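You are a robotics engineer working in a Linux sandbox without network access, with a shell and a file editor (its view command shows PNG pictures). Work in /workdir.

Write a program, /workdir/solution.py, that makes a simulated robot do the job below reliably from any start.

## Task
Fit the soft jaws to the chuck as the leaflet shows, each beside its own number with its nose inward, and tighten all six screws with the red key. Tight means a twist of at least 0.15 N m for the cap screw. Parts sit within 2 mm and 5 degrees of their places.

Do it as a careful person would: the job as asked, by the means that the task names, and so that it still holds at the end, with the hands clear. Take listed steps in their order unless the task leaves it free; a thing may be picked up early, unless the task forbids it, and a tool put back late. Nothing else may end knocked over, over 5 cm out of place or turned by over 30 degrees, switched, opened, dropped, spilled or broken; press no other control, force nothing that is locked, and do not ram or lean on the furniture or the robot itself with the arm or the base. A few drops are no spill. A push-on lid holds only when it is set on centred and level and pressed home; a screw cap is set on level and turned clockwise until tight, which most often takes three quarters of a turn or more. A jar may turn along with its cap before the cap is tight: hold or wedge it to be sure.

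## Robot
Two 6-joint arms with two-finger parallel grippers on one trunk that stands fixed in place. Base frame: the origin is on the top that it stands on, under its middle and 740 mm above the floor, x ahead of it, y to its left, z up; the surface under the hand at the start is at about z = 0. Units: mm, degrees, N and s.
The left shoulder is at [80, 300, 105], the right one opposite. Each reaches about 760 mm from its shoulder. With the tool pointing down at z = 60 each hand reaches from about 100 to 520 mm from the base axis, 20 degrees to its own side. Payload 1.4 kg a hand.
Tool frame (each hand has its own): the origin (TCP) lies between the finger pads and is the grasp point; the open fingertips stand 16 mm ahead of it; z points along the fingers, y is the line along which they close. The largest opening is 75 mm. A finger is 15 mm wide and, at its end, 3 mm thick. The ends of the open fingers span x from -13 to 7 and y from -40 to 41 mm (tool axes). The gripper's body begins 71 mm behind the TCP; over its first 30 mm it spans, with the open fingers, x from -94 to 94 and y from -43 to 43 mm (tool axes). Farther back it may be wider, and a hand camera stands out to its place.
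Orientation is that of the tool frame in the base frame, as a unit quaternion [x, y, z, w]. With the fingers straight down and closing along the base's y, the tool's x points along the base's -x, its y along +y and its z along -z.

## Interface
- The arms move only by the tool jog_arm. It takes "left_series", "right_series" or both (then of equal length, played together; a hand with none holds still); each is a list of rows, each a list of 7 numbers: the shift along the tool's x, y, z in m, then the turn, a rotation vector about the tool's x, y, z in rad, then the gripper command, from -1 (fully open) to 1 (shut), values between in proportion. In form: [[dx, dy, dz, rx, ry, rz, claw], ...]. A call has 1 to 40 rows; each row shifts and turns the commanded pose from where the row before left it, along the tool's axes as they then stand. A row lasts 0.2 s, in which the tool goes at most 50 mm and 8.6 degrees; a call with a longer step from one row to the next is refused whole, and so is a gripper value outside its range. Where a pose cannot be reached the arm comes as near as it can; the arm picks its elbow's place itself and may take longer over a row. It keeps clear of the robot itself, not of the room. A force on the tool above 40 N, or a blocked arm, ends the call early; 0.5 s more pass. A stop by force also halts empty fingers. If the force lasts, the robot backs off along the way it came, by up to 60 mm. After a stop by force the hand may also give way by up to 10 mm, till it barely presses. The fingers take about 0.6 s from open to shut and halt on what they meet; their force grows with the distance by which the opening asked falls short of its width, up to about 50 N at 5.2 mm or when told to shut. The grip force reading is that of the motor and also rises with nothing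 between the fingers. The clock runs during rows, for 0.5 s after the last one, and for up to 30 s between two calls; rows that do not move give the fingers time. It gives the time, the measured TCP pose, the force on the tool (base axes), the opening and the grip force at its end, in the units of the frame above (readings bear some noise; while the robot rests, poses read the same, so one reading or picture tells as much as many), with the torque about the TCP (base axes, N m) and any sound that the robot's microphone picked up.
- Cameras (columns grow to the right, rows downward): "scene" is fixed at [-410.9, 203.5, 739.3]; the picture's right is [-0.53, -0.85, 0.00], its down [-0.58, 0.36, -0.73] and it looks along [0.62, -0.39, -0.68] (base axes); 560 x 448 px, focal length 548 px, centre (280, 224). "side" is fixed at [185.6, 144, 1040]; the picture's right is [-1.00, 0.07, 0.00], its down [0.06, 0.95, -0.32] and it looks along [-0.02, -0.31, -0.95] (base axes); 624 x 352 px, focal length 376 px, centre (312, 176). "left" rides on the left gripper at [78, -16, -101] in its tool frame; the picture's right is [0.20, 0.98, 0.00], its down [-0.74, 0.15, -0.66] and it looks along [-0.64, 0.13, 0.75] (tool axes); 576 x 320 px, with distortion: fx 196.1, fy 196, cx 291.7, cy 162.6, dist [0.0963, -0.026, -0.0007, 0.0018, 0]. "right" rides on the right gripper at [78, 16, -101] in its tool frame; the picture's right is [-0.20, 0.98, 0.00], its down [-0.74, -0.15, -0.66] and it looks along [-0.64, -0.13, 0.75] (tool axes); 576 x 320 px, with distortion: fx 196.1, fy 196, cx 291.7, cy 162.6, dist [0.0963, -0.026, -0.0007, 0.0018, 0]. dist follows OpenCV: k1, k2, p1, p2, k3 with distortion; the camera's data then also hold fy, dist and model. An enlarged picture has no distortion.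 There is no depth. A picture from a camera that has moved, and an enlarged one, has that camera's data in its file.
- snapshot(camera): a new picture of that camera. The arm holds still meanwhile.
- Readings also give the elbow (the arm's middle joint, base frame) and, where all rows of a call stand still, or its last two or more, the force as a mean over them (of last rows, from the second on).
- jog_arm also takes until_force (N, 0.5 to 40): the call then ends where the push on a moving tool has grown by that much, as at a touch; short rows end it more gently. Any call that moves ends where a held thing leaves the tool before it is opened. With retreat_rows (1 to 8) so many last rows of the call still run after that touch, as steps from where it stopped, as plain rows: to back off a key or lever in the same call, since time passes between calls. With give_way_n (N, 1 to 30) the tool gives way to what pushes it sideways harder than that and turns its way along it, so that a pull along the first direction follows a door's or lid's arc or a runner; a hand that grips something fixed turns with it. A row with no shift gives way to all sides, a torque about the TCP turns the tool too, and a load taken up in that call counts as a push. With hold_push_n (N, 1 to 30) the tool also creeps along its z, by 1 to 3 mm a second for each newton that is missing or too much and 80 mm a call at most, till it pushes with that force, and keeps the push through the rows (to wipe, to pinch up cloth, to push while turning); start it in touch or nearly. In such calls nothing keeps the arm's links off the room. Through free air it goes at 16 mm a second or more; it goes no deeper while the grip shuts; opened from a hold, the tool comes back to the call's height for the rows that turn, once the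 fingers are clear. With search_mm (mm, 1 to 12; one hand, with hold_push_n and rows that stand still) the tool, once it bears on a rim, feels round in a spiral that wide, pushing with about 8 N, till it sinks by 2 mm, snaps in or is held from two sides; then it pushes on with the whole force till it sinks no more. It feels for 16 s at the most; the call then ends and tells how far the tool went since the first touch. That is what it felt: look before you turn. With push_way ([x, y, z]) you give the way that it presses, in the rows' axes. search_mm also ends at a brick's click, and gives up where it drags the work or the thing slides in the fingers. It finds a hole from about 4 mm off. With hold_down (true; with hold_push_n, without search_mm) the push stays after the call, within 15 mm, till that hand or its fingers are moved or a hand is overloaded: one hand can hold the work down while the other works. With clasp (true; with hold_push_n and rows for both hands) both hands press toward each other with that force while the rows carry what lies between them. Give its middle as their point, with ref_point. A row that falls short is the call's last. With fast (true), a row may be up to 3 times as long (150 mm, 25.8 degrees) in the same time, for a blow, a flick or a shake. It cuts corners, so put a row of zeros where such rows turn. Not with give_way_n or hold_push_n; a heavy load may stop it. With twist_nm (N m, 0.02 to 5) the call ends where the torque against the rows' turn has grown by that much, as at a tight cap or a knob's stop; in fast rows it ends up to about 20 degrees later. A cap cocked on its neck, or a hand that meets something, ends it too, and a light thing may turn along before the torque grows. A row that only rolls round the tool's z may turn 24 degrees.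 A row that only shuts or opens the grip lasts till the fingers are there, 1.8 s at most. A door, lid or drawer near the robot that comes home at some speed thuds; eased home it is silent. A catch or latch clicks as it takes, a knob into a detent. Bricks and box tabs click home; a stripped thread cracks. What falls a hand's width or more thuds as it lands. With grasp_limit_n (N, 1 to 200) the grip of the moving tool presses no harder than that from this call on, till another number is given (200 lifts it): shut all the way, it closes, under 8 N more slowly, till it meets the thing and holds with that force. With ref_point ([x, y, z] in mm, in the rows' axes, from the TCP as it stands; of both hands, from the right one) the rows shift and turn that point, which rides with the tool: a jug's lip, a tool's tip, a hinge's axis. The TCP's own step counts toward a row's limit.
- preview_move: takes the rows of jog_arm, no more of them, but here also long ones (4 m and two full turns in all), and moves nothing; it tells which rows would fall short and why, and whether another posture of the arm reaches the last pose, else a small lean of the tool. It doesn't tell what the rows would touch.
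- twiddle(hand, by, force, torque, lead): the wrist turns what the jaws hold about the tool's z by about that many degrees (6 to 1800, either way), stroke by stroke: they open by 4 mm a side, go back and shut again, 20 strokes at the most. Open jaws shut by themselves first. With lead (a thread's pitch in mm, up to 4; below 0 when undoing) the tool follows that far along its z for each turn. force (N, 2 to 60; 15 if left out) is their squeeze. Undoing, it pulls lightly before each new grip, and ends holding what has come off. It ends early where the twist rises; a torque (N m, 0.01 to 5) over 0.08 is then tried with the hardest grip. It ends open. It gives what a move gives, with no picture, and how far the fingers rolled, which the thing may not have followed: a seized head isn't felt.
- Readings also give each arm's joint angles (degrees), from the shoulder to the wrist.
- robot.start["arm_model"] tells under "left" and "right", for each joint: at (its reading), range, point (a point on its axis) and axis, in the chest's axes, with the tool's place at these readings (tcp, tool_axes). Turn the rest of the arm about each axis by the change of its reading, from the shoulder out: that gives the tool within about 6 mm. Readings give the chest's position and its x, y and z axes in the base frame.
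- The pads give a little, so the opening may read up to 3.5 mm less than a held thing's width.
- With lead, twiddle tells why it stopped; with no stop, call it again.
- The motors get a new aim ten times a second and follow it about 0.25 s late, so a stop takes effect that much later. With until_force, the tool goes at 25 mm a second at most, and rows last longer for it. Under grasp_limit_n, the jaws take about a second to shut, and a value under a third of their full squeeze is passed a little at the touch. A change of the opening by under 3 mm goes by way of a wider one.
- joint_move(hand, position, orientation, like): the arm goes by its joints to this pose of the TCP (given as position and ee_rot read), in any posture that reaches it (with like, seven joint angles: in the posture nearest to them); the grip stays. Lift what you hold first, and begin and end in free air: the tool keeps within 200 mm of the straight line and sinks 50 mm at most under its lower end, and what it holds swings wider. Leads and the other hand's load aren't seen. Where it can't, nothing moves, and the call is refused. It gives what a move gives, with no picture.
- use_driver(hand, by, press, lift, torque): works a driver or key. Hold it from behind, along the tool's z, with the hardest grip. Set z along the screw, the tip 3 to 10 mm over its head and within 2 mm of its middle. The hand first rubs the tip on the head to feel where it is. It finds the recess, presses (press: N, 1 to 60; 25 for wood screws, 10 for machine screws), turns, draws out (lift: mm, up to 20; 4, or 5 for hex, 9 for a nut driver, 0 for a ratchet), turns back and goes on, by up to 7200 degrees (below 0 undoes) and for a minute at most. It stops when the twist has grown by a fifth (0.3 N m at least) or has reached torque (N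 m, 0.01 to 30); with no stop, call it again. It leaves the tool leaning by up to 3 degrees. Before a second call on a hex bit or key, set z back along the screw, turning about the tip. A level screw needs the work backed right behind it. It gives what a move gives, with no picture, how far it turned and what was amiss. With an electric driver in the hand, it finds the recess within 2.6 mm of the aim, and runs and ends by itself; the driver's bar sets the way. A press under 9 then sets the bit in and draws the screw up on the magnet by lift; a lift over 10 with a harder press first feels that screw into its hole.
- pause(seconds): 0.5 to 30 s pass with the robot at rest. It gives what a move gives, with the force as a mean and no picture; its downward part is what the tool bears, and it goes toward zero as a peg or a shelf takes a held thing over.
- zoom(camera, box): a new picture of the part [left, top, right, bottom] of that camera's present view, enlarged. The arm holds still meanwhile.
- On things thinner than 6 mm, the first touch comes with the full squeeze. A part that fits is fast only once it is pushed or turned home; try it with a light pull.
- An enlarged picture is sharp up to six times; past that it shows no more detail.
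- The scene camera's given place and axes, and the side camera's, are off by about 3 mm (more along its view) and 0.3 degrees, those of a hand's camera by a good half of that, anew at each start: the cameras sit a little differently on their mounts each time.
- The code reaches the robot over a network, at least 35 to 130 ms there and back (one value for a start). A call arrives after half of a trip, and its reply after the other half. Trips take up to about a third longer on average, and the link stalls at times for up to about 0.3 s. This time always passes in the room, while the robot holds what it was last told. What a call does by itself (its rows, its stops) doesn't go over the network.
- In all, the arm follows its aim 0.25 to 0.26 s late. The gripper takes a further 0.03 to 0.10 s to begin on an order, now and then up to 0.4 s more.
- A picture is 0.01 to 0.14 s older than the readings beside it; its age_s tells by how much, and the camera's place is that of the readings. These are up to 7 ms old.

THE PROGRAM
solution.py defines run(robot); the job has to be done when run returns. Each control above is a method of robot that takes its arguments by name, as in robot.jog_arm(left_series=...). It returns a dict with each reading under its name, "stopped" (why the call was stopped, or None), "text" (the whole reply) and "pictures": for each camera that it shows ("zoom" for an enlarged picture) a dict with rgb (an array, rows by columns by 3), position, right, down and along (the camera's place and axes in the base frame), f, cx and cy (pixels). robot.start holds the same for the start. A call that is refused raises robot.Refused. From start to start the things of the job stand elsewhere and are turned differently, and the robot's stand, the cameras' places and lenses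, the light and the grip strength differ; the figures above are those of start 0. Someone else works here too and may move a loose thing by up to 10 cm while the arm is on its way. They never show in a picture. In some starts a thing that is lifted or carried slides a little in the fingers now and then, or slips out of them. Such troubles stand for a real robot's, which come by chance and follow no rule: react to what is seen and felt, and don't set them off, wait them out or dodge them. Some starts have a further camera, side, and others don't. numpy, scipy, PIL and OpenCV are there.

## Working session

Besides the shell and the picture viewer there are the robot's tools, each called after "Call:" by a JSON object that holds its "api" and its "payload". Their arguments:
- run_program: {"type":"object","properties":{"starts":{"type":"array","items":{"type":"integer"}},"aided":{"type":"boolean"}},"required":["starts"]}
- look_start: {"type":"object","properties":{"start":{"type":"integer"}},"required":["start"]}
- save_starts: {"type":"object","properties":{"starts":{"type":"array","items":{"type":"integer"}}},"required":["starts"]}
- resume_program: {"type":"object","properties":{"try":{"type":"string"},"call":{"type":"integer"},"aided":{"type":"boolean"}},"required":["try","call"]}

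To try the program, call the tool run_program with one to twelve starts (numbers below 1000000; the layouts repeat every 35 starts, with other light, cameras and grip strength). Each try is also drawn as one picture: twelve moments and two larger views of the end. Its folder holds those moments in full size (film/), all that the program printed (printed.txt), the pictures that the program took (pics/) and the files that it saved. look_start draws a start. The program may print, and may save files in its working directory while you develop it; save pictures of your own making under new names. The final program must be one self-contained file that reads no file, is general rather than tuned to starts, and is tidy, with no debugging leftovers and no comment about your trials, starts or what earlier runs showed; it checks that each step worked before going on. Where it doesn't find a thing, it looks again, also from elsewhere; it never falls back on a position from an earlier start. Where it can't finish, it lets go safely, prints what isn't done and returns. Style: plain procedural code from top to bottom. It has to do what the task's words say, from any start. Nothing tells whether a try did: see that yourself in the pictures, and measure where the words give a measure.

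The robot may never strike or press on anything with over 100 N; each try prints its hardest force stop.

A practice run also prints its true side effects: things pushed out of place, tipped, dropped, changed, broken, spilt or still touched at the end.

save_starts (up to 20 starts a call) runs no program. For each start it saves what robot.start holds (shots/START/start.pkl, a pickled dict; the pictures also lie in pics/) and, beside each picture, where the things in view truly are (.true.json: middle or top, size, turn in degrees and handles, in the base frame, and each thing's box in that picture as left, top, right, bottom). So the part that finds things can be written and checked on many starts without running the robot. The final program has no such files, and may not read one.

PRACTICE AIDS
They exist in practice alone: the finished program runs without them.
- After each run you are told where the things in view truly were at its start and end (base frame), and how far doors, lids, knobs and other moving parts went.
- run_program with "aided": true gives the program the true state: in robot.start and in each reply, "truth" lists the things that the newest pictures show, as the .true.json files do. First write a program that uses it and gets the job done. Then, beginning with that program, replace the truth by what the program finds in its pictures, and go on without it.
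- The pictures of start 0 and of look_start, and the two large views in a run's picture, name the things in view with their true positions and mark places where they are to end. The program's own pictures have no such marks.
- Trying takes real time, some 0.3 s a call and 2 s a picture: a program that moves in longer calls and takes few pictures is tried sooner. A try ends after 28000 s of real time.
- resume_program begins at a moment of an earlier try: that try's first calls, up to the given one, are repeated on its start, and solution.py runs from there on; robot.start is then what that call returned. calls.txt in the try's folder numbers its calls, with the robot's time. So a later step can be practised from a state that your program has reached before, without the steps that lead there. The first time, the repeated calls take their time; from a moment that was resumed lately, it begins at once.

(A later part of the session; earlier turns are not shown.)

View /workdir/tmp/scene_0.jpg

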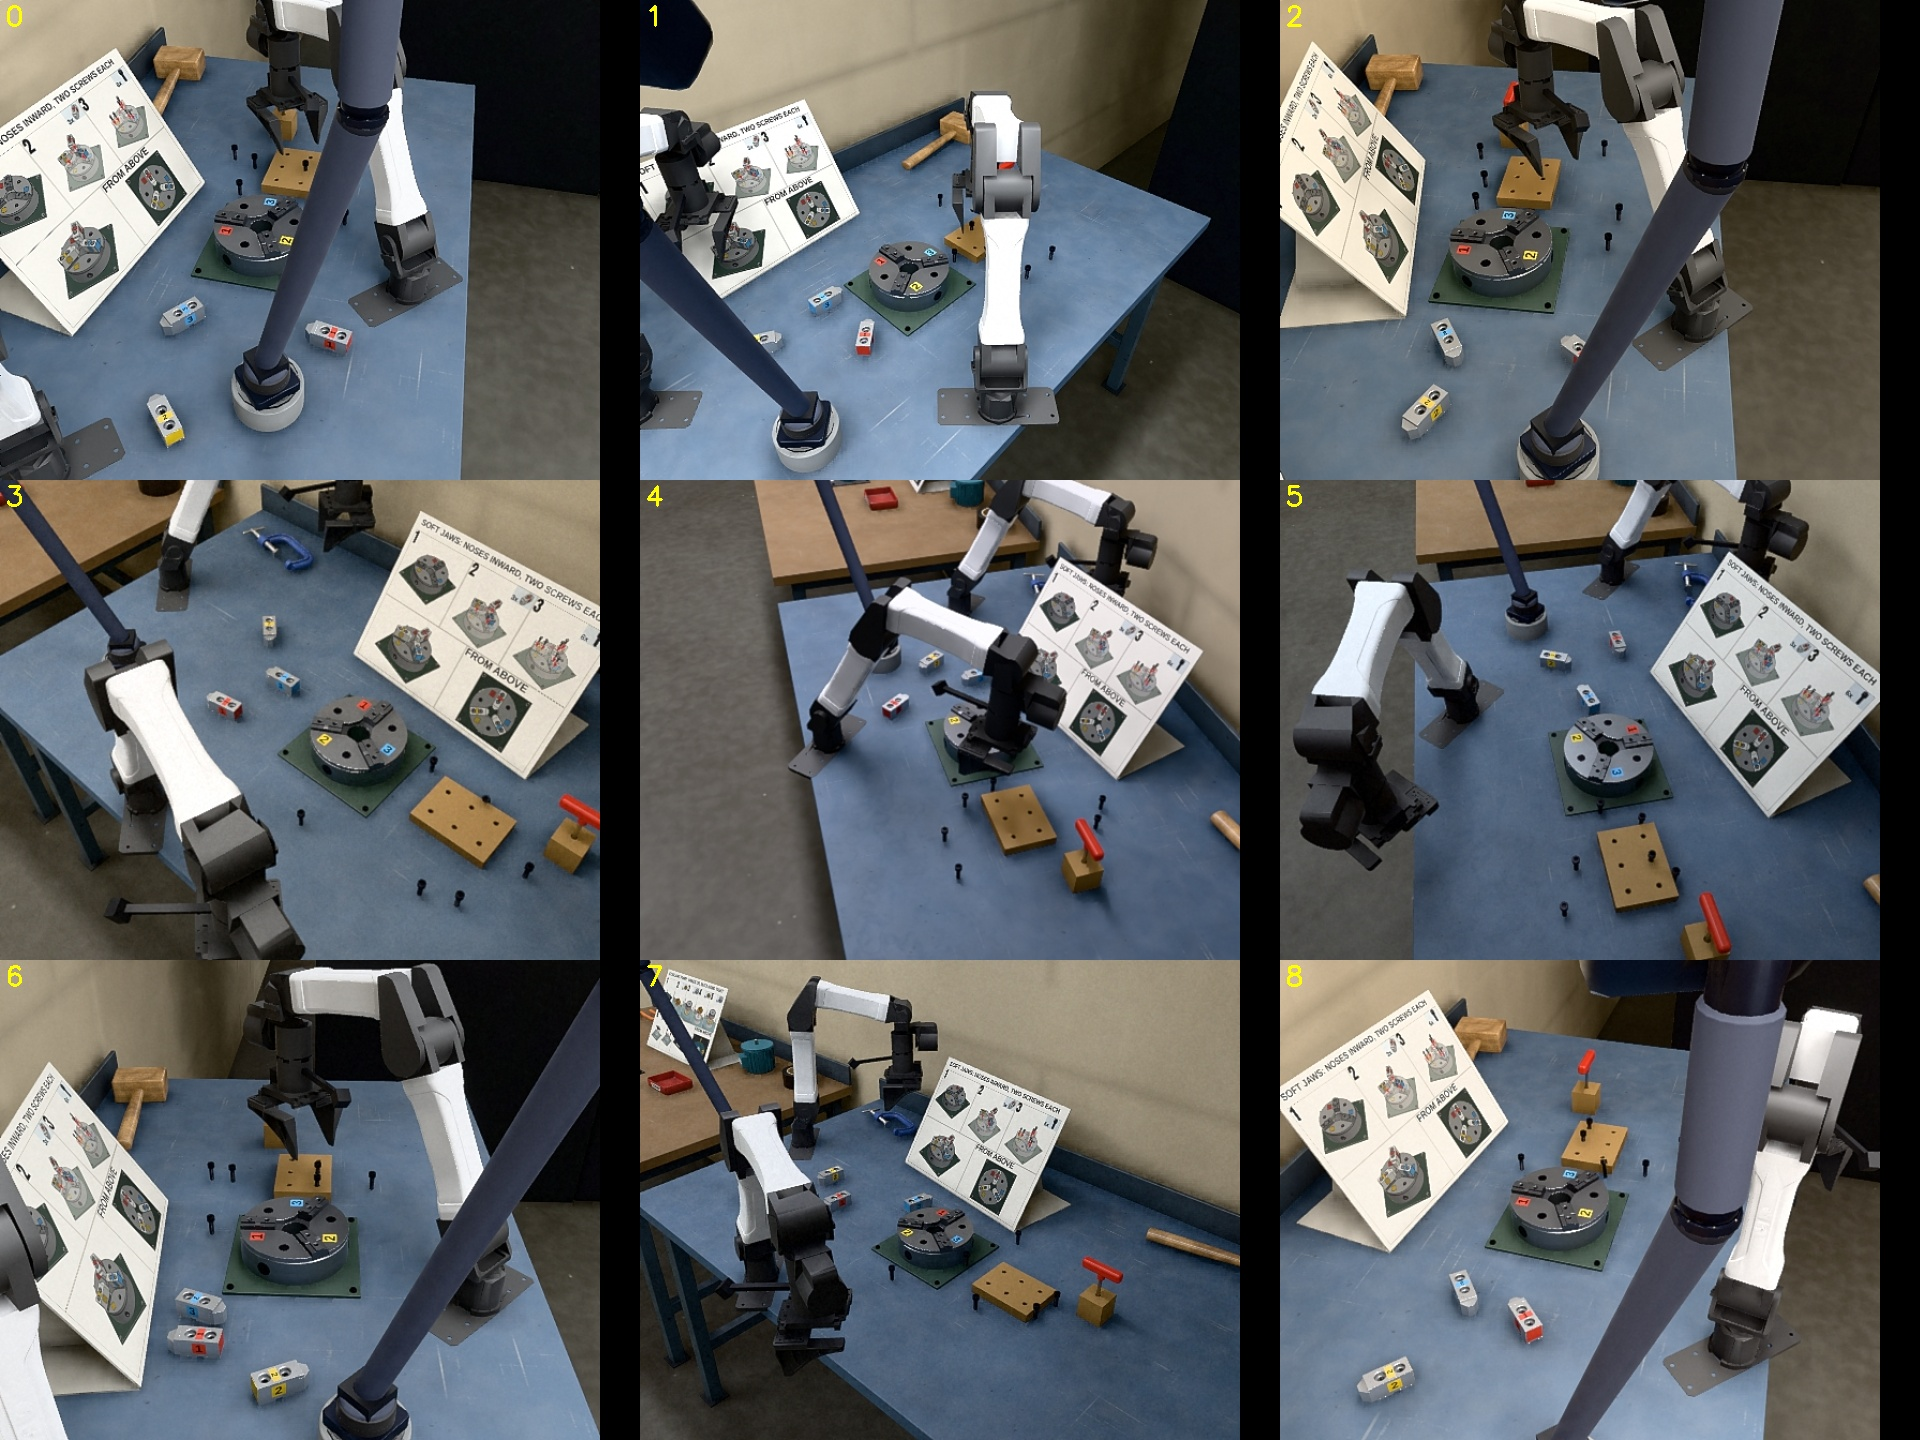

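View /workdir/tmp/side_0.jpg

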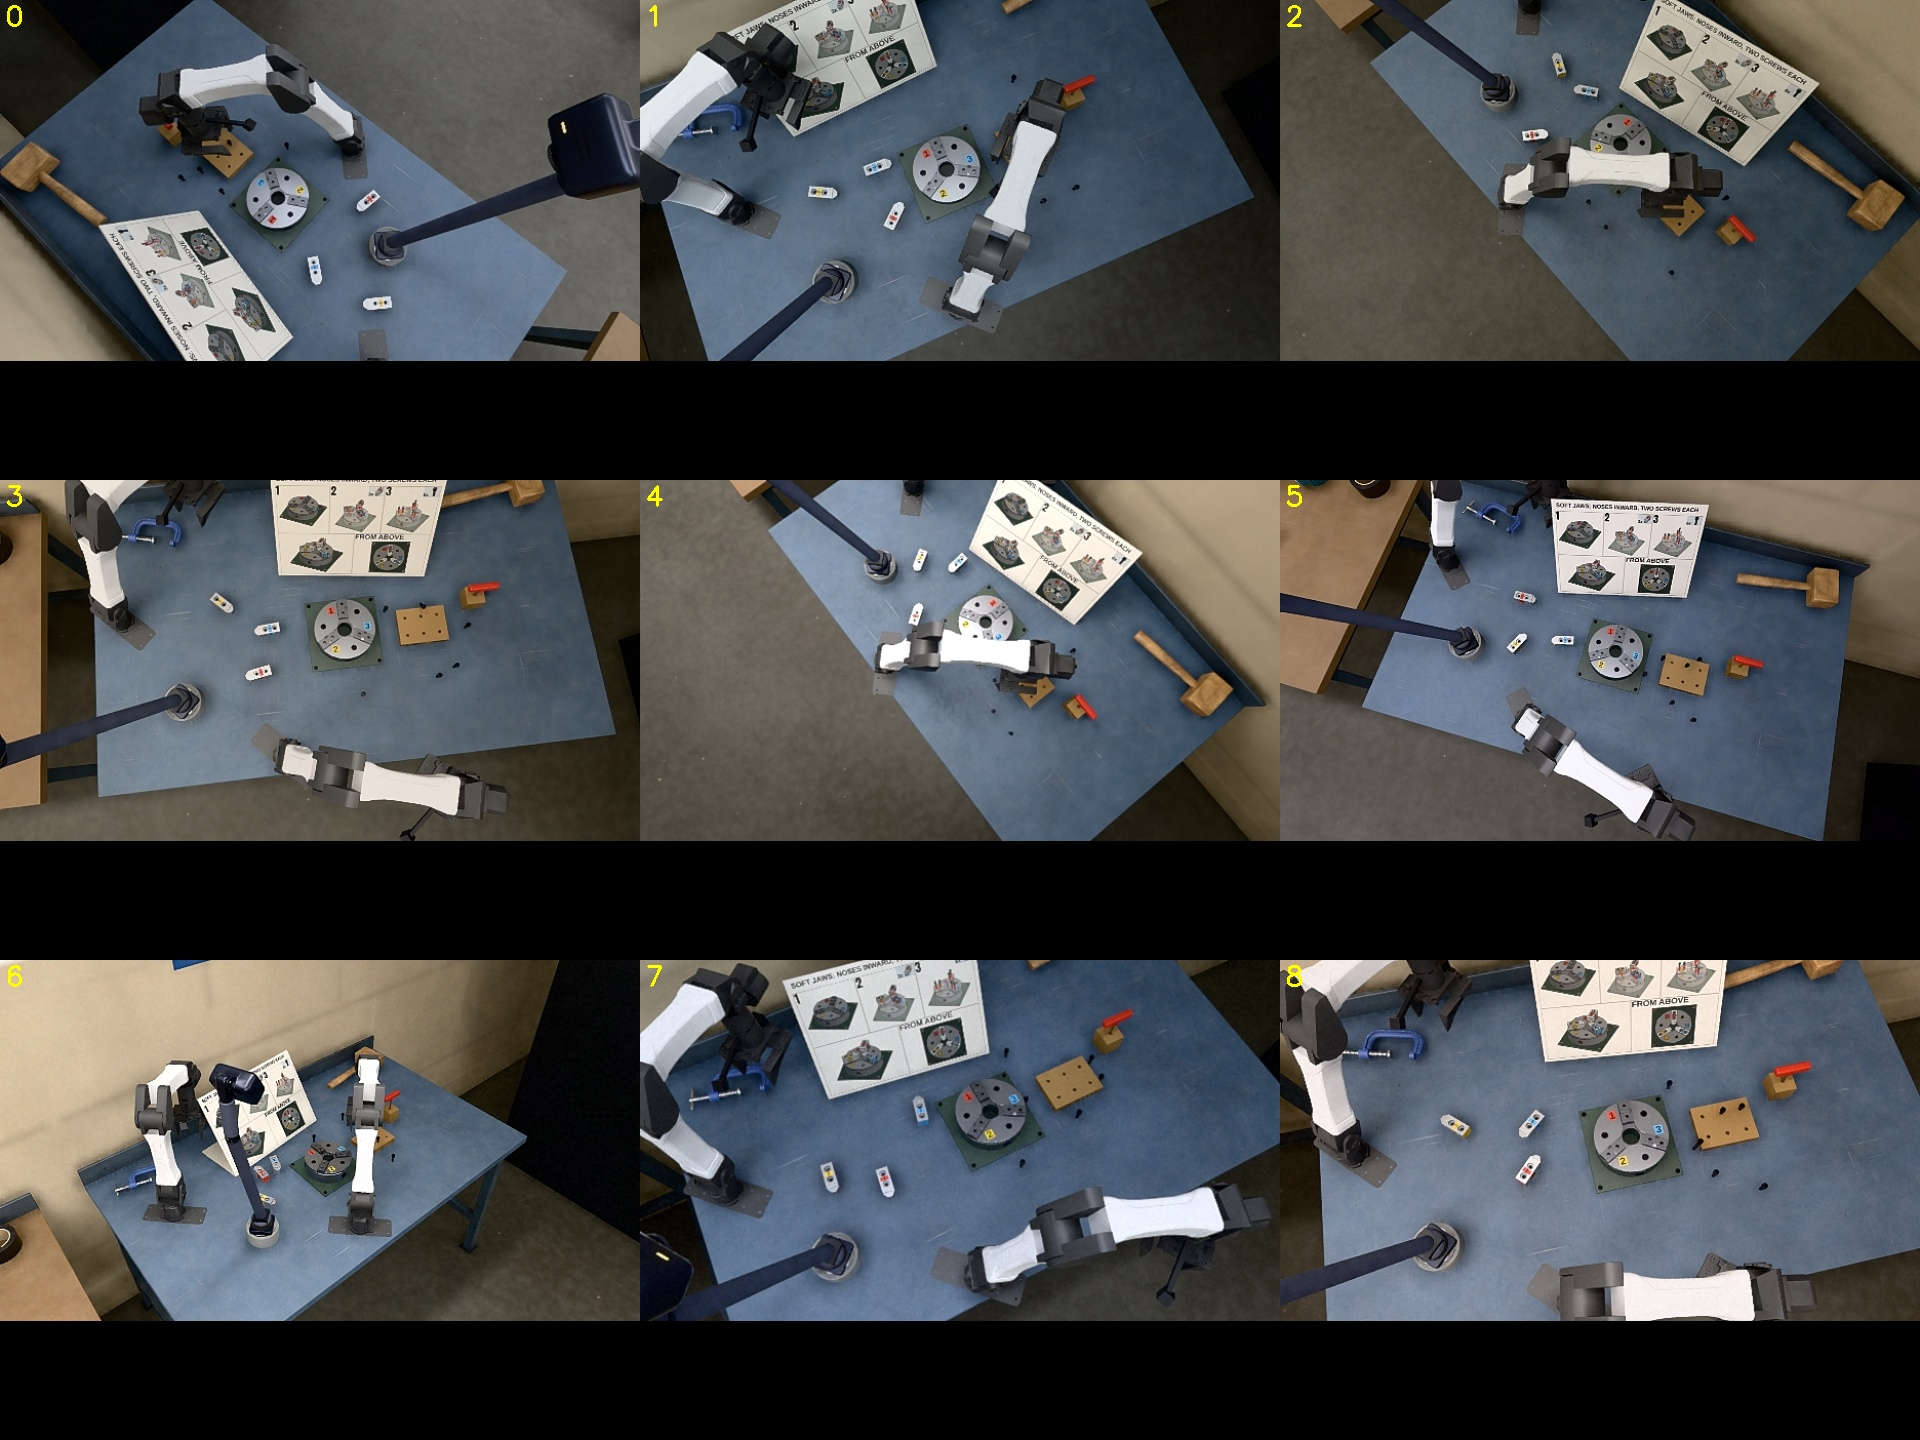

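```bash
cd /workdir; cat > tmp/tab.py <<'E'
import pickle, numpy as np, json, glob
for s in range(35):
    d=pickle.load(open(f'shots/{s}/start.pkl','rb'))
    T={}
    for f in glob.glob(f'shots/{s}/pics/*.true.json'):
        for t in json.load(open(f))['things']:
            T[(t['name'],tuple(t['centre']))]=t
    print(s,'L',d['left_position'],'R',d['right_position'], d['chest position'])
    by={}
    for (n,c),t in T.items(): by.setdefault(n,[]).append('(%d,%d,%d|%d%s)'%(*c,t['yaw'],'' if t['tilt']==0 else ' t%d'%t['tilt']))
    print('   ',' ; '.join(n[:9]+' '+''.join(v) for n,v in sorted(by.items())))
E
python3 tmp/tab.py
```

```text
0 L [306.0, 297.3, 178.4] R [398.3, -296.3, 105.8] [0.2, 0.1, 105.0]
    cap screw (251,-306,18|11)(414,-322,24|45)(418,-374,18|105)(435,-181,18|-167)(497,-248,18|69)(548,-228,18|71) ; chuck lea (458,91,133|-54) ; soft jaw (39,-126,15|-144)(42,139,15|-179)(192,49,15|-83) ; t-handle  (580,-368,65|-45)
1 L [296.8, 243.4, 135.0] R [395.6, -296.7, 122.3] [-0.1, -0.2, 105.0]
    cap screw (439,-322,16|-16 t35)(370,-396,18|-167)(433,-461,18|34)(426,-242,18|-93)(520,-286,24|45)(646,-213,18|-124) ; chuck lea (512,200,133|-40) ; g clamp (233,488,13|-60) ; soft jaw (199,-69,15|177)(184,120,15|107)(295,20,15|133) ; t-handle  (651,-368,65|-45)
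2 L [396.6, 296.6, 117.0] R [397.1, -296.6, 121.6] [0.0, 0.1, 105.0]
    cap screw (270,-305,18|-90)(319,-371,18|50)(493,-481,18|-123)(505,-187,18|-116)(553,-235,18|90)(640,-278,18|175) ; chuck lea (571,9,133|-32) ; g clamp (233,488,13|-60) ; soft jaw (113,-122,15|-170)(164,98,15|-71)(247,16,15|-9) ; t-handle  (651,-368,65|-45)
3 L [397.5, 296.5, 116.6] R [188.3, -627.8, 121.4] [0.0, 0.2, 105.0]
    cap screw (314,-362,18|80)(484,-494,18|58)(535,-515,18|-153)(544,-267,18|25)(620,-341,16|-44 t34)(648,-475,18|-108) ; chuck lea (646,-69,133|-52) ; g clamp (304,417,13|-60) ; soft jaw (183,-104,15|-35)(273,101,15|91)(293,-44,15|-41)
4 L [396.9, 298.0, 118.3] R [398.0, -297.0, 121.4] [0.1, 0.1, 105.1]
    cap screw (398,-318,18|-177)(404,-410,18|57)(463,-470,18|3)(427,-255,18|-76)(629,-197,18|-127)(637,-247,18|-20) ; chuck lea (500,80,133|-30) ; g clamp (233,488,13|-60) ; soft jaw (133,-139,15|-101)(119,37,15|76)(239,41,15|52) ; t-handle  (651,-368,65|-45)
5 L [387.3, 220.7, 126.0] R [188.2, -627.7, 121.8] [0.1, -0.2, 105.0]
    cap screw (432,-352,18|-99)(457,-466,18|-104)(485,-540,18|5)(506,-336,18|-76)(555,-392,24|45)(600,-395,18|-12) ; chuck lea (557,-5,133|-32) ; g clamp (269,382,13|-60) ; soft jaw (226,51,15|136)(139,-73,15|-160)(263,-135,15|-31)
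6 L [305.2, 300.3, 126.7] R [396.6, -296.6, 121.8] [0.2, 0.1, 105.0]
    cap screw (417,-325,24|45)(449,-357,24|45)(365,-411,18|-127)(448,-118,18|123)(555,-243,18|139)(587,-219,18|70) ; chuck lea (466,88,133|-37) ; g clamp (198,453,13|-60) ; soft jaw (250,51,15|-139)(125,11,15|70)(297,6,15|25) ; t-handle  (615,-403,65|-45)
7 L [305.0, 296.7, 132.2] R [189.3, -627.2, 120.9] [-0.1, -0.1, 104.9]
    cap screw (329,-321,18|-9)(493,-416,18|-20)(605,-445,18|-79)(484,-286,24|-101)(604,-204,18|73)(650,-411,18|93) ; chuck lea (552,65,133|-53) ; g clamp (304,417,13|-60) ; soft jaw (188,-41,15|38)(159,83,15|39)(386,-51,15|-148)
8 L [396.4, 296.0, 116.7] R [170.3, -536.0, 121.7] [0.0, -0.1, 105.1]
    cap screw (494,-349,16|-41 t35)(455,-414,18|-165)(485,-517,18|-62)(586,-221,18|-146)(590,-357,24|45)(622,-389,24|45) ; chuck lea (691,-40,133|-52) ; g clamp (304,417,13|-60) ; soft jaw (243,-63,15|-179)(235,142,15|-88)(328,-6,15|-5)
9 L [395.9, 300.5, 116.9] R [396.9, -296.7, 121.8] [0.1, -0.0, 105.1]
    cap screw (416,-294,18|-75)(292,-356,18|176)(381,-406,18|-140)(510,-181,18|10)(554,-277,18|171)(565,-200,18|90) ; chuck lea (518,62,133|-46) ; g clamp (233,488,13|-60) ; soft jaw (190,123,15|0)(79,97,15|168)(199,-11,15|-39) ; t-handle  (651,-368,65|-45)
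10 L [397.6, 296.7, 118.6] R [395.3, -296.5, 122.4] [-0.0, -0.1, 105.0]
    cap screw (435,-296,18|115)(439,-400,18|-147)(431,-509,18|-39)(549,-173,18|-169)(536,-235,18|63)(587,-354,24|45) ; chuck lea (643,2,133|-55) ; g clamp (269,453,13|-60) ; soft jaw (179,-55,15|9)(299,149,15|-88)(332,-8,15|70) ; t-handle  (686,-403,65|-45)
11 L [305.9, 298.7, 130.9] R [396.6, -296.8, 126.5] [0.1, -0.1, 105.0]
    cap screw (238,-201,24|102)(267,-266,18|113)(333,-386,18|1)(382,-219,24|45)(414,-251,24|45)(445,-283,24|45) ; chuck lea (431,55,133|-41) ; g clamp (127,523,13|-60) ; soft jaw (92,101,15|137)(-73,142,15|-127)(106,-39,15|31) ; t-handle  (544,-332,65|-45)
12 L [306.7, 296.7, 118.8] R [397.0, -296.7, 122.3] [0.0, 0.1, 104.9]
    cap screw (355,-423,18|-22)(441,-391,18|135)(437,-482,18|159)(436,-267,18|171)(490,-457,18|164)(573,-338,18|-19) ; chuck lea (535,-39,133|-52) ; g clamp (198,453,13|-60) ; soft jaw (101,-97,15|-33)(107,5,15|58)(190,-62,15|-7) ; t-handle  (615,-403,65|-45)
13 L [393.3, 296.5, 118.0] R [396.5, -296.6, 121.6] [0.1, 0.1, 105.1]
    cap screw (380,-334,18|55)(484,-322,24|45)(374,-432,18|-35)(509,-218,18|173)(520,-286,24|45)(607,-300,18|-110) ; chuck lea (603,11,133|-39) ; g clamp (233,488,13|-60) ; soft jaw (134,-144,15|92)(57,103,15|-45)(193,-55,15|132) ; t-handle  (651,-368,65|-45)
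14 L [396.9, 296.5, 117.3] R [396.5, -296.8, 122.1] [0.0, -0.0, 104.9]
    cap screw (393,-226,24|-168)(484,-322,24|45)(523,-385,18|-165)(567,-207,18|-114)(519,-221,18|41)(552,-318,24|45) ; chuck lea (593,49,133|-48) ; g clamp (233,488,13|-60) ; soft jaw (155,41,15|-88)(194,136,15|-115)(208,-46,15|20) ; t-handle  (651,-368,65|-45)
15 L [396.6, 296.5, 117.2] R [396.9, -296.6, 122.3] [0.0, 0.0, 105.1]
    cap screw (435,-317,18|81)(382,-326,18|131)(583,-423,18|-132)(488,-255,24|45)(536,-164,18|-15)(552,-318,24|45) ; chuck lea (605,18,133|-45) ; g clamp (233,488,13|-60) ; soft jaw (102,15,15|50)(184,144,15|17)(308,26,15|-165) ; t-handle  (651,-368,65|-45)
16 L [396.8, 296.1, 116.6] R [397.1, -296.8, 122.1] [0.2, -0.1, 104.8]
    cap screw (291,-307,18|139)(250,-371,18|-126)(510,-482,18|-144)(453,-240,18|-10)(539,-260,18|93)(446,-430,18|51) ; chuck lea (603,44,133|-60) ; g clamp (233,488,13|-60) ; soft jaw (163,-64,15|111)(167,99,15|2)(298,8,15|56) ; t-handle  (651,-368,65|-45)
17 L [386.9, 220.7, 131.3] R [188.8, -627.6, 121.0] [-0.1, 0.1, 105.1]
    cap screw (303,-419,18|-73)(514,-472,18|-63)(559,-515,18|93)(454,-311,24|154)(578,-369,18|-98)(591,-460,18|-67) ; chuck lea (597,-40,133|-52) ; g clamp (269,382,13|-60) ; soft jaw (207,-78,15|132)(285,86,15|147)(307,-42,15|17)
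18 L [395.6, 296.7, 116.9] R [396.7, -296.7, 121.8] [-0.1, 0.1, 105.0]
    cap screw (268,-391,18|-107)(520,-357,24|45)(421,-340,18|-156)(523,-125,18|-105)(584,-298,18|108)(494,-452,18|-155) ; chuck lea (612,23,133|-38) ; g clamp (269,453,13|-60) ; soft jaw (250,107,15|90)(143,26,15|-5)(339,-21,15|87) ; t-handle  (686,-403,65|-45)
19 L [394.3, 296.5, 117.3] R [396.3, -297.1, 122.0] [-0.1, 0.1, 105.2]
    cap screw (395,-202,18|-69)(449,-286,24|45)(481,-318,24|45)(410,-99,24|-149)(542,-217,18|-151)(516,-283,24|45) ; chuck lea (524,-9,133|-47) ; g clamp (198,523,13|-60) ; soft jaw (141,-20,15|-37)(0,105,15|-10)(251,111,15|5) ; t-handle  (615,-332,65|-45)
20 L [396.5, 296.3, 116.5] R [397.6, -296.7, 121.6] [-0.1, 0.0, 105.1]
    cap screw (488,-255,18|125)(347,-413,18|109)(467,-412,18|-103)(550,-207,18|113)(571,-291,18|76)(595,-416,18|32) ; chuck lea (572,-31,133|-43) ; g clamp (269,453,13|-60) ; soft jaw (171,4,15|-68)(247,158,15|177)(283,5,15|131) ; t-handle  (686,-403,65|-45)
21 L [393.2, 296.5, 118.0] R [189.1, -627.6, 121.4] [-0.2, -0.1, 105.0]
    cap screw (215,-525,24|0)(182,-602,16|159 t35)(60,-677,18|160)(332,-490,18|-13)(330,-566,18|-104)(374,-613,18|139) ; chuck lea (532,-371,133|-81) ; duct tape (620,640,24|-90) ; g clamp (610,180,13|-105) ; soft jaw (308,-128,15|21)(348,-23,15|174)(251,-187,15|7) ; t-handle  (300,-720,65|-90)
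22 L [397.3, 296.7, 125.4] R [399.6, -296.5, 127.3] [-0.0, -0.1, 105.0]
    cap screw (364,-420,18|66)(479,-408,18|-32)(423,-421,18|179)(511,-236,24|-112)(590,-357,24|45)(608,-275,18|-130) ; chuck lea (628,6,133|-36) ; g clamp (304,417,13|-60) ; soft jaw (190,-60,15|119)(362,121,15|-169)(263,-172,15|56) ; t-handle  (721,-438,65|-45)
23 L [304.4, 296.8, 130.5] R [397.3, -296.6, 121.9] [0.1, -0.0, 105.0]
    cap screw (272,-351,18|-60)(324,-368,18|-139)(461,-455,18|79)(485,-212,18|11)(518,-311,18|-107)(588,-285,18|101) ; chuck lea (577,4,133|-48) ; g clamp (198,453,13|-60) ; soft jaw (291,35,15|159)(237,161,15|-87)(153,-60,15|-61) ; t-handle  (615,-403,65|-45)
24 L [397.3, 296.4, 117.1] R [397.1, -296.0, 121.8] [0.0, -0.1, 104.9]
    cap screw (418,-298,18|-10)(453,-337,18|79)(468,-462,18|-52)(491,-218,18|-76)(540,-261,18|-127)(604,-169,18|-85) ; chuck lea (613,37,133|-39) ; g clamp (233,488,13|-60) ; soft jaw (341,163,15|109)(101,-39,15|-154)(159,-104,15|34) ; t-handle  (651,-368,65|-45)
25 L [307.1, 300.4, 292.7] R [396.9, -296.6, 125.5] [-0.0, 0.1, 105.1]
    cap screw (250,-382,18|-48)(358,-362,18|107)(403,-395,18|-146)(487,-246,18|-59)(479,-371,18|97)(550,-245,18|151) ; chuck lea (427,73,133|-49) ; g clamp (163,488,13|-60) ; soft jaw (108,51,15|114)(133,125,15|-10)(144,-51,15|122) ; t-handle  (580,-368,65|-45)
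26 L [291.5, 374.3, 128.2] R [397.2, -297.0, 121.9] [0.2, 0.1, 105.1]
    cap screw (302,-265,18|174)(414,-251,24|45)(394,-390,18|145)(417,-184,24|45)(479,-192,18|88)(564,-221,18|172) ; chuck lea (519,123,133|-50) ; g clamp (163,559,13|-60) ; soft jaw (139,32,15|162)(204,153,15|56)(244,87,15|44) ; t-handle  (580,-297,65|-45)
27 L [397.9, 296.5, 112.2] R [178.3, -534.7, 121.7] [0.0, -0.0, 105.0]
    cap screw (434,-373,18|12)(547,-284,5|-107 t83)(430,-486,18|115)(541,-262,5|-158 t83)(590,-357,24|45)(648,-359,18|-97) ; chuck lea (618,-69,133|-45) ; g clamp (304,417,13|-60) ; soft jaw (165,-8,15|93)(301,149,15|46)(294,-63,15|-35)
28 L [396.7, 296.3, 116.9] R [179.7, -532.9, 122.3] [0.1, -0.0, 104.9]
    cap screw (447,-353,18|134)(520,-357,24|45)(462,-459,18|-85)(553,-239,18|-6)(555,-322,24|45)(602,-377,18|49) ; chuck lea (588,-50,133|-51) ; g clamp (269,453,13|-60) ; soft jaw (238,31,15|-119)(120,-8,15|-138)(310,-21,15|-170)
29 L [397.0, 296.7, 120.4] R [396.7, -296.6, 122.1] [-0.1, -0.1, 105.0]
    cap screw (430,-393,18|57)(435,-443,18|-49)(360,-500,18|-155)(584,-197,18|-106)(621,-341,18|125)(601,-286,18|-71) ; chuck lea (598,55,133|-61) ; g clamp (304,417,13|-60) ; soft jaw (159,-128,15|65)(140,-42,15|-169)(238,-40,15|-142) ; t-handle  (721,-438,65|-45)
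30 L [288.5, 377.2, 119.7] R [397.7, -296.9, 122.2] [0.0, 0.1, 105.1]
    cap screw (312,-309,18|41)(484,-322,24|45)(373,-387,18|-13)(462,-203,18|-84)(520,-286,24|45)(552,-318,24|45) ; chuck lea (472,124,133|-50) ; g clamp (233,488,13|-60) ; soft jaw (182,-7,15|31)(207,108,15|134)(200,-92,15|89) ; t-handle  (651,-368,65|-45)
31 L [398.0, 300.9, 113.3] R [398.5, -296.5, 122.0] [-0.1, -0.0, 105.0]
    cap screw (435,-238,18|-76)(484,-322,24|45)(440,-396,18|141)(524,-145,18|52)(556,-266,18|-177)(594,-403,18|94) ; chuck lea (554,83,133|-37) ; g clamp (233,488,13|-60) ; soft jaw (87,-102,15|-16)(205,-37,15|28)(291,88,15|90) ; t-handle  (651,-368,65|-45)
32 L [397.5, 298.8, 122.3] R [395.5, -297.2, 122.8] [0.2, -0.0, 105.2]
    cap screw (506,-180,18|57)(466,-345,18|28)(576,-382,18|-23)(585,-230,18|-99)(520,-286,24|45)(575,-295,18|-178) ; chuck lea (512,91,133|-37) ; g clamp (233,488,13|-60) ; soft jaw (121,-67,15|-102)(110,108,15|-58)(305,27,15|-38) ; t-handle  (651,-368,65|-45)
33 L [305.6, 297.0, 178.4] R [397.0, -296.5, 121.9] [-0.1, -0.1, 105.0]
    cap screw (339,-268,18|-123)(414,-322,24|45)(426,-436,18|-120)(448,-202,18|-117)(500,-249,18|-139)(550,-161,18|-10) ; chuck lea (507,83,133|-46) ; g clamp (163,488,13|-60) ; soft jaw (209,142,15|-112)(84,92,15|-105)(254,61,15|87) ; t-handle  (580,-368,65|-45)
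34 L [397.9, 296.4, 117.3] R [189.2, -627.1, 121.7] [0.3, -0.2, 105.0]
    cap screw (339,-444,18|128)(480,-455,18|-166)(489,-509,18|52)(510,-333,18|46)(607,-325,18|125)(638,-414,18|-24) ; chuck lea (671,-33,133|-44) ; g clamp (304,417,13|-60) ; soft jaw (190,-210,15|-117)(146,-67,15|-146)(242,-26,15|-18)
```

```bash
cd /workdir; cat > solution.py <<'E'
import numpy as np, os, sys
def proj(p,P):
    v=np.array(P,float)-p['position']
    z=v@p['along']
    return np.array([p['cx']+p['f']*(v@p['right'])/z,p['cy']+p['f']*(v@p['down'])/z])
def run(robot):
    s=robot.start
    print(os.getcwd(), sys.version, os.cpu_count())
    for t in s['truth']: print(t)
    def z(cam,P,w):
        p=s['pictures'][cam]; u=proj(p,P); H,W=p['rgb'].shape[:2]; h=w*H/W
        r=robot.zoom(camera=cam,box=[int(u[0]-w/2),int(u[1]-h/2),int(u[0]+w/2),int(u[1]+h/2)])
        q=r['pictures']['zoom']; print({k:(v if k!='rgb' else v.shape) for k,v in q.items()}); print(r['text'][:300])
    z('scene',[646,-69,133],280)
    z('scene',[440,-210,50],130)
    z('side',[440,-210,50],104)
    z('scene',[183,-104,15],70)
    z('scene',[484,-494,18],70)
    z('side',[720,-438,70],104)
    z('scene',[720,-438,70],110)
E
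```

```text
(no output)
```

Call:
{"api": "run_program", "payload": {"starts": [3], "aided": true}}

```text
start 3: the program crashed; ended at 0 s after 1 calls; force stops 0; side effects: none; picture: runs/004_start3/film.png
truly, at the start (base frame, mm): soft jaw middle [183.0, -104.0, 15.0], turned -35.0 degrees; soft jaw middle [273.0, 101.0, 15.0], turned 91.0 degrees; soft jaw middle [293.0, -44.0, 15.0], turned -41.0 degrees; cap screw middle [314.0, -362.0, 18.0], turned 80.0 degrees; cap screw middle [484.0, -494.0, 18.0], turned 58.0 degrees; cap screw middle [535.0, -515.0, 18.0], turned -153.0 degrees; cap screw middle [544.0, -267.0, 18.0], turned 25.0 degrees; cap screw middle [620.0, -341.0, 16.0], turned -44.0 degrees; cap screw middle [648.0, -475.0, 18.0], turned -108.0 degrees; g clamp middle [304.0, 417.0, 13.0], turned -60.0 degrees; chuck leaflet middle [646.0, -69.0, 133.0], turned -52.0 degrees
truly, at the end (base frame, mm): soft jaw middle [183.0, -104.0, 15.0], turned -35.0 degrees; soft jaw middle [273.0, 101.0, 15.0], turned 91.0 degrees; soft jaw middle [293.0, -44.0, 15.0], turned -41.0 degrees; cap screw middle [314.0, -362.0, 18.0], turned 80.0 degrees; cap screw middle [484.0, -494.0, 18.0], turned 58.0 degrees; cap screw middle [535.0, -515.0, 18.0], turned -153.0 degrees; cap screw middle [544.0, -267.0, 18.0], turned 25.0 degrees; cap screw middle [620.0, -341.0, 16.0], turned -44.0 degrees; cap screw middle [648.0, -475.0, 18.0], turned -108.0 degrees; g clamp middle [304.0, 417.0, 13.0], turned -60.0 degrees; chuck leaflet middle [646.0, -69.0, 133.0], turned -52.0 degrees
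/workdir/runs/004_start3 3.13.15 (main, Aug  5 2026, 12:25:43) [GCC 15.3.0] 2
{'name': 'soft jaw', 'centre': [183.0, -104.0, 15.0], 'size': [69.0, 26.0, 30.0], 'yaw': -35.0, 'tilt': 0, 'foot_top_z': [0.0, 30.0]}
{'name': 'soft jaw', 'centre': [273.0, 101.0, 15.0], 'size': [69.0, 26.0, 30.0], 'yaw': 91.0, 'tilt': 0, 'foot_top_z': [0.0, 30.0]}
{'name': 'soft jaw', 'centre': [293.0, -44.0, 15.0], 'size': [69.0, 26.0, 30.0], 'yaw': -41.0, 'tilt': 0, 'foot_top_z': [0.0, 30.0]}
{'name': 'cap screw', 'centre': [314.0, -362.0, 18.0], 'size': [13.0, 13.0, 35.0], 'yaw': 80.0, 'tilt': 0, 'foot_top_z': [0.0, 35.0]}
{'name': 'cap screw', 'centre': [484.0, -494.0, 18.0], 'size': [13.0, 13.0, 35.0], 'yaw': 58.0, 'tilt': 0, 'foot_top_z': [0.0, 35.0]}
{'name': 'cap screw', 'centre': [535.0, -515.0, 18.0], 'size': [13.0, 13.0, 35.0], 'yaw': -153.0, 'tilt': 0, 'foot_top_z': [0.0, 35.0]}
{'name': 'cap screw', 'centre': [544.0, -267.0, 18.0], 'size': [13.0, 13.0, 35.0], 'yaw': 25.0, 'tilt': 0, 'foot_top_z': [0.0, 35.0]}
{'name': 'cap screw', 'centre': [620.0, -341.0, 16.0], 'size': [13.0, 13.0, 35.0], 'yaw': -44.0, 'tilt': 34, 'foot_top_z': [-2.0, 34.0]}
{'name': 'cap screw', 'centre': [648.0, -475.0, 18.0], 'size': [13.0, 13.0, 35.0], 'yaw': -108.0, 'tilt': 0, 'foot_top_z': [0.0, 35.0]}
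{'name': 'g clamp', 'centre': [304.0, 417.0, 13.0], 'size': [194.0, 99.0, 27.0], 'yaw': -60.0, 'tilt': 0, 'foot_top_z': [0.0, 27.0], 'handles': [[350.0, 415.0, 10.0]]}
{'name': 'chuck leaflet', 'centre': [646.0, -69.0, 133.0], 'size': [420.0, 193.0, 265.0], 'yaw': -52.0, 'tilt': 0, 'foot_top_z': [0.0, 265.0]}
Traceback (most recent call last):
  File "solution.py", line 14, in run
    z('scene',[646,-69,133],280)
    ~^^^^^^^^^^^^^^^^^^^^^^^^^^^
  File "solution.py", line 12, in z
    r=robot.zoom(camera=cam,box=[int(u[0]-w/2),int(u[1]-h/2),int(u[0]+w/2),int(u[1]+h/2)])
Refused: 585 is not a number from 0 to 560
```

```bash
cd /workdir; python3 - <<'E'
s=open('solution.py').read()
s=s.replace("r=robot.zoom(","u=np.clip(u,[w/2,h/2],[W-w/2,H-h/2])\n        r=robot.zoom(").replace("    for t in s['truth']: print(t)\n","")
open('solution.py','w').write(s)
E
```

```text
(no output)
```

Call:
{"api": "run_program", "payload": {"starts": [3], "aided": true}}

```text
start 3: the program ran to its end; ended at 1 s after 7 calls; force stops 0; side effects: none; picture: runs/005_start3/film.png
truly, at the start (base frame, mm): soft jaw middle [183.0, -104.0, 15.0], turned -35.0 degrees; soft jaw middle [273.0, 101.0, 15.0], turned 91.0 degrees; soft jaw middle [293.0, -44.0, 15.0], turned -41.0 degrees; cap screw middle [314.0, -362.0, 18.0], turned 80.0 degrees; cap screw middle [484.0, -494.0, 18.0], turned 58.0 degrees; cap screw middle [535.0, -515.0, 18.0], turned -153.0 degrees; cap screw middle [544.0, -267.0, 18.0], turned 25.0 degrees; cap screw middle [620.0, -341.0, 16.0], turned -44.0 degrees; cap screw middle [648.0, -475.0, 18.0], turned -108.0 degrees; g clamp middle [304.0, 417.0, 13.0], turned -60.0 degrees; chuck leaflet middle [646.0, -69.0, 133.0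], turned -52.0 degrees
truly, at the end (base frame, mm): soft jaw middle [183.0, -104.0, 15.0], turned -35.0 degrees; soft jaw middle [273.0, 101.0, 15.0], turned 91.0 degrees; soft jaw middle [293.0, -44.0, 15.0], turned -41.0 degrees; cap screw middle [314.0, -362.0, 18.0], turned 80.0 degrees; cap screw middle [484.0, -494.0, 18.0], turned 58.0 degrees; cap screw middle [535.0, -515.0, 18.0], turned -153.0 degrees; cap screw middle [544.0, -267.0, 18.0], turned 25.0 degrees; cap screw middle [620.0, -341.0, 16.0], turned -44.0 degrees; cap screw middle [648.0, -475.0, 18.0], turned -108.0 degrees; g clamp middle [304.0, 417.0, 13.0], turned -60.0 degrees; chuck leaflet middle [646.0, -69.0, 133.0], turned -52.0 degrees
/workdir/runs/005_start3 3.13.15 (main, Aug  5 2026, 12:25:43) [GCC 15.3.0] 2
{'position': array([ 286.4, -950.1,  901.3]), 'right': array([ 0.9988, -0.0496,  0.    ]), 'down': array([-0.0368, -0.7408, -0.6708]), 'along': array([ 0.0333,  0.6699, -0.7417]), 'f': 1230.9, 'cx': 0.0, 'cy': 384.0, 'age_s': 0.1, 'rgb': (448, 560, 3)}
2.00 times; it has an f, cx and cy of its own
{'position': array([ 286.4, -950.1,  901.3]), 'right': array([ 0.9988, -0.0496,  0.    ]), 'down': array([-0.0368, -0.7408, -0.6708]), 'along': array([ 0.0333,  0.6699, -0.7417]), 'f': 2651.1, 'cx': 8.6, 'cy': 185.2, 'age_s': 0.114, 'rgb': (448, 560, 3)}
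4.31 times; it has an f, cx and cy of its own
{'position': array([ 146.5, -341.7, 1166.4]), 'right': array([ 0.6183, -0.7859,  0.    ]), 'down': array([-0.7726, -0.6078, -0.1835]), 'along': array([ 0.1443,  0.1135, -0.983 ]), 'f': 2480.2, 'cx': 150.0, 'cy': 398.0, 'age_s': 0.115, 'rgb': (352, 624, 3)}
6.00 times; it has an f, cx and cy of its own
{'position': array([ 286.4, -950.1,  901.3]), 'right': array([ 0.9988, -0.0496,  0.    ]), 'down': array([-0.0368, -0.7408, -0.6708]), 'along': array([ 0.0333,  0.6699, -0.7417]), 'f': 4923.5, 'cx': 872.0, 'cy': 344.0, 'age_s': 0.064, 'rgb': (448, 560, 3)}
8.00 times; it has an f, cx and cy of its own
{'position': array([ 286.4, -950.1,  901.3]), 'right': array([ 0.9988, -0.0496,  0.    ]), 'down': array([-0.0368, -0.7408, -0.6708]), 'along': array([ 0.0333,  0.6699, -0.7417]), 'f': 4923.5, 'cx': -608.0, 'cy': -1032.0, 'age_s': 0.087, 'rgb': (448, 560, 3)}
8.00 times; it has an f, cx and cy of its own
{'position': array([ 146.5, -341.7, 1166.4]), 'right': array([ 0.6183, -0.7859,  0.    ]), 'down': array([-0.7726, -0.6078, -0.1835]), 'along': array([ 0.1443,  0.1135, -0.983 ]), 'f': 2466.2, 'cx': -606.8, 'cy': 572.7, 'age_s': 0.088, 'rgb': (352, 624, 3)}
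5.97 times; it has an f, cx and cy of its own
{'position': array([ 286.4, -950.1,  901.3]), 'right': array([ 0.9988, -0.0496,  0.    ]), 'down': array([-0.0368, -0.7408, -0.6708]), 'along': array([ 0.0333,  0.6699, -0.7417]), 'f': 3133.1, 'cx': -865.5, 'cy': -295.3, 'age_s': 0.103, 'rgb': (448, 560, 3)}
5.09 times; it has an f, cx and cy of its own
```

```bash
cd /workdir; ls -R runs/005_start3 | head -50; cat runs/005_start3/calls.txt; cat > tmp/mont.py <<'E'
import sys, cv2, numpy as np
def mont(files,out,cols=3,w=640,label=True):
    ims=[]
    for f in files:
        im=cv2.imread(f) if isinstance(f,str) else f
        sc=w/im.shape[1]
        im=cv2.resize(im,None,fx=sc,fy=sc,interpolation=cv2.INTER_AREA if sc<1 else cv2.INTER_CUBIC)
        if label and isinstance(f,str): cv2.putText(im,f.split('/')[-1][:-4],(4,16),0,0.5,(0,255,255),1)
        ims.append(im)
    rows=[]
    for k in range(0,len(ims),cols):
        g=ims[k:k+cols]; h=max(i.shape[0] for i in g)
        row=np.zeros((h,w*min(cols,len(ims)),3),np.uint8)
        for j,i in enumerate(g): row[:i.shape[0],j*w:j*w+i.shape[1]]=i[:,:w]
        rows.append(row)
    cv2.imwrite(out,np.vstack(rows))
if __name__=='__main__':
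    mont(sys.argv[4:],sys.argv[1],int(sys.argv[2]),int(sys.argv[3]))
E
python3 tmp/mont.py tmp/a.jpg 3 640 runs/005_start3/pics/*zoom*.png
```

```text
runs/005_start3:
calls.txt
film
film.png
pics
printed.txt
solution.py

runs/005_start3/film:
00_0s.png
01_0s.png
02_0s.png
03_0s.png
04_0s.png
05_0s.png
06_1s.png
07_1s.png
08_1s.png
09_1s.png
10_1s.png
11_1s.png

runs/005_start3/pics:
000_left.json
000_left.png
000_right.json
000_right.png
000_scene.json
000_scene.png
000_side.json
000_side.png
001_zoom.json
001_zoom.png
002_zoom.json
002_zoom.png
003_zoom.json
003_zoom.png
004_zoom.json
004_zoom.png
005_zoom.json
005_zoom.png
006_zoom.json
006_zoom.png
007_zoom.json
007_zoom.png
1 0.1 s zoom
2 0.2 s zoom
3 0.2 s zoom
4 0.3 s zoom
5 0.4 s zoom
6 0.5 s zoom
7 0.6 s zoom
```

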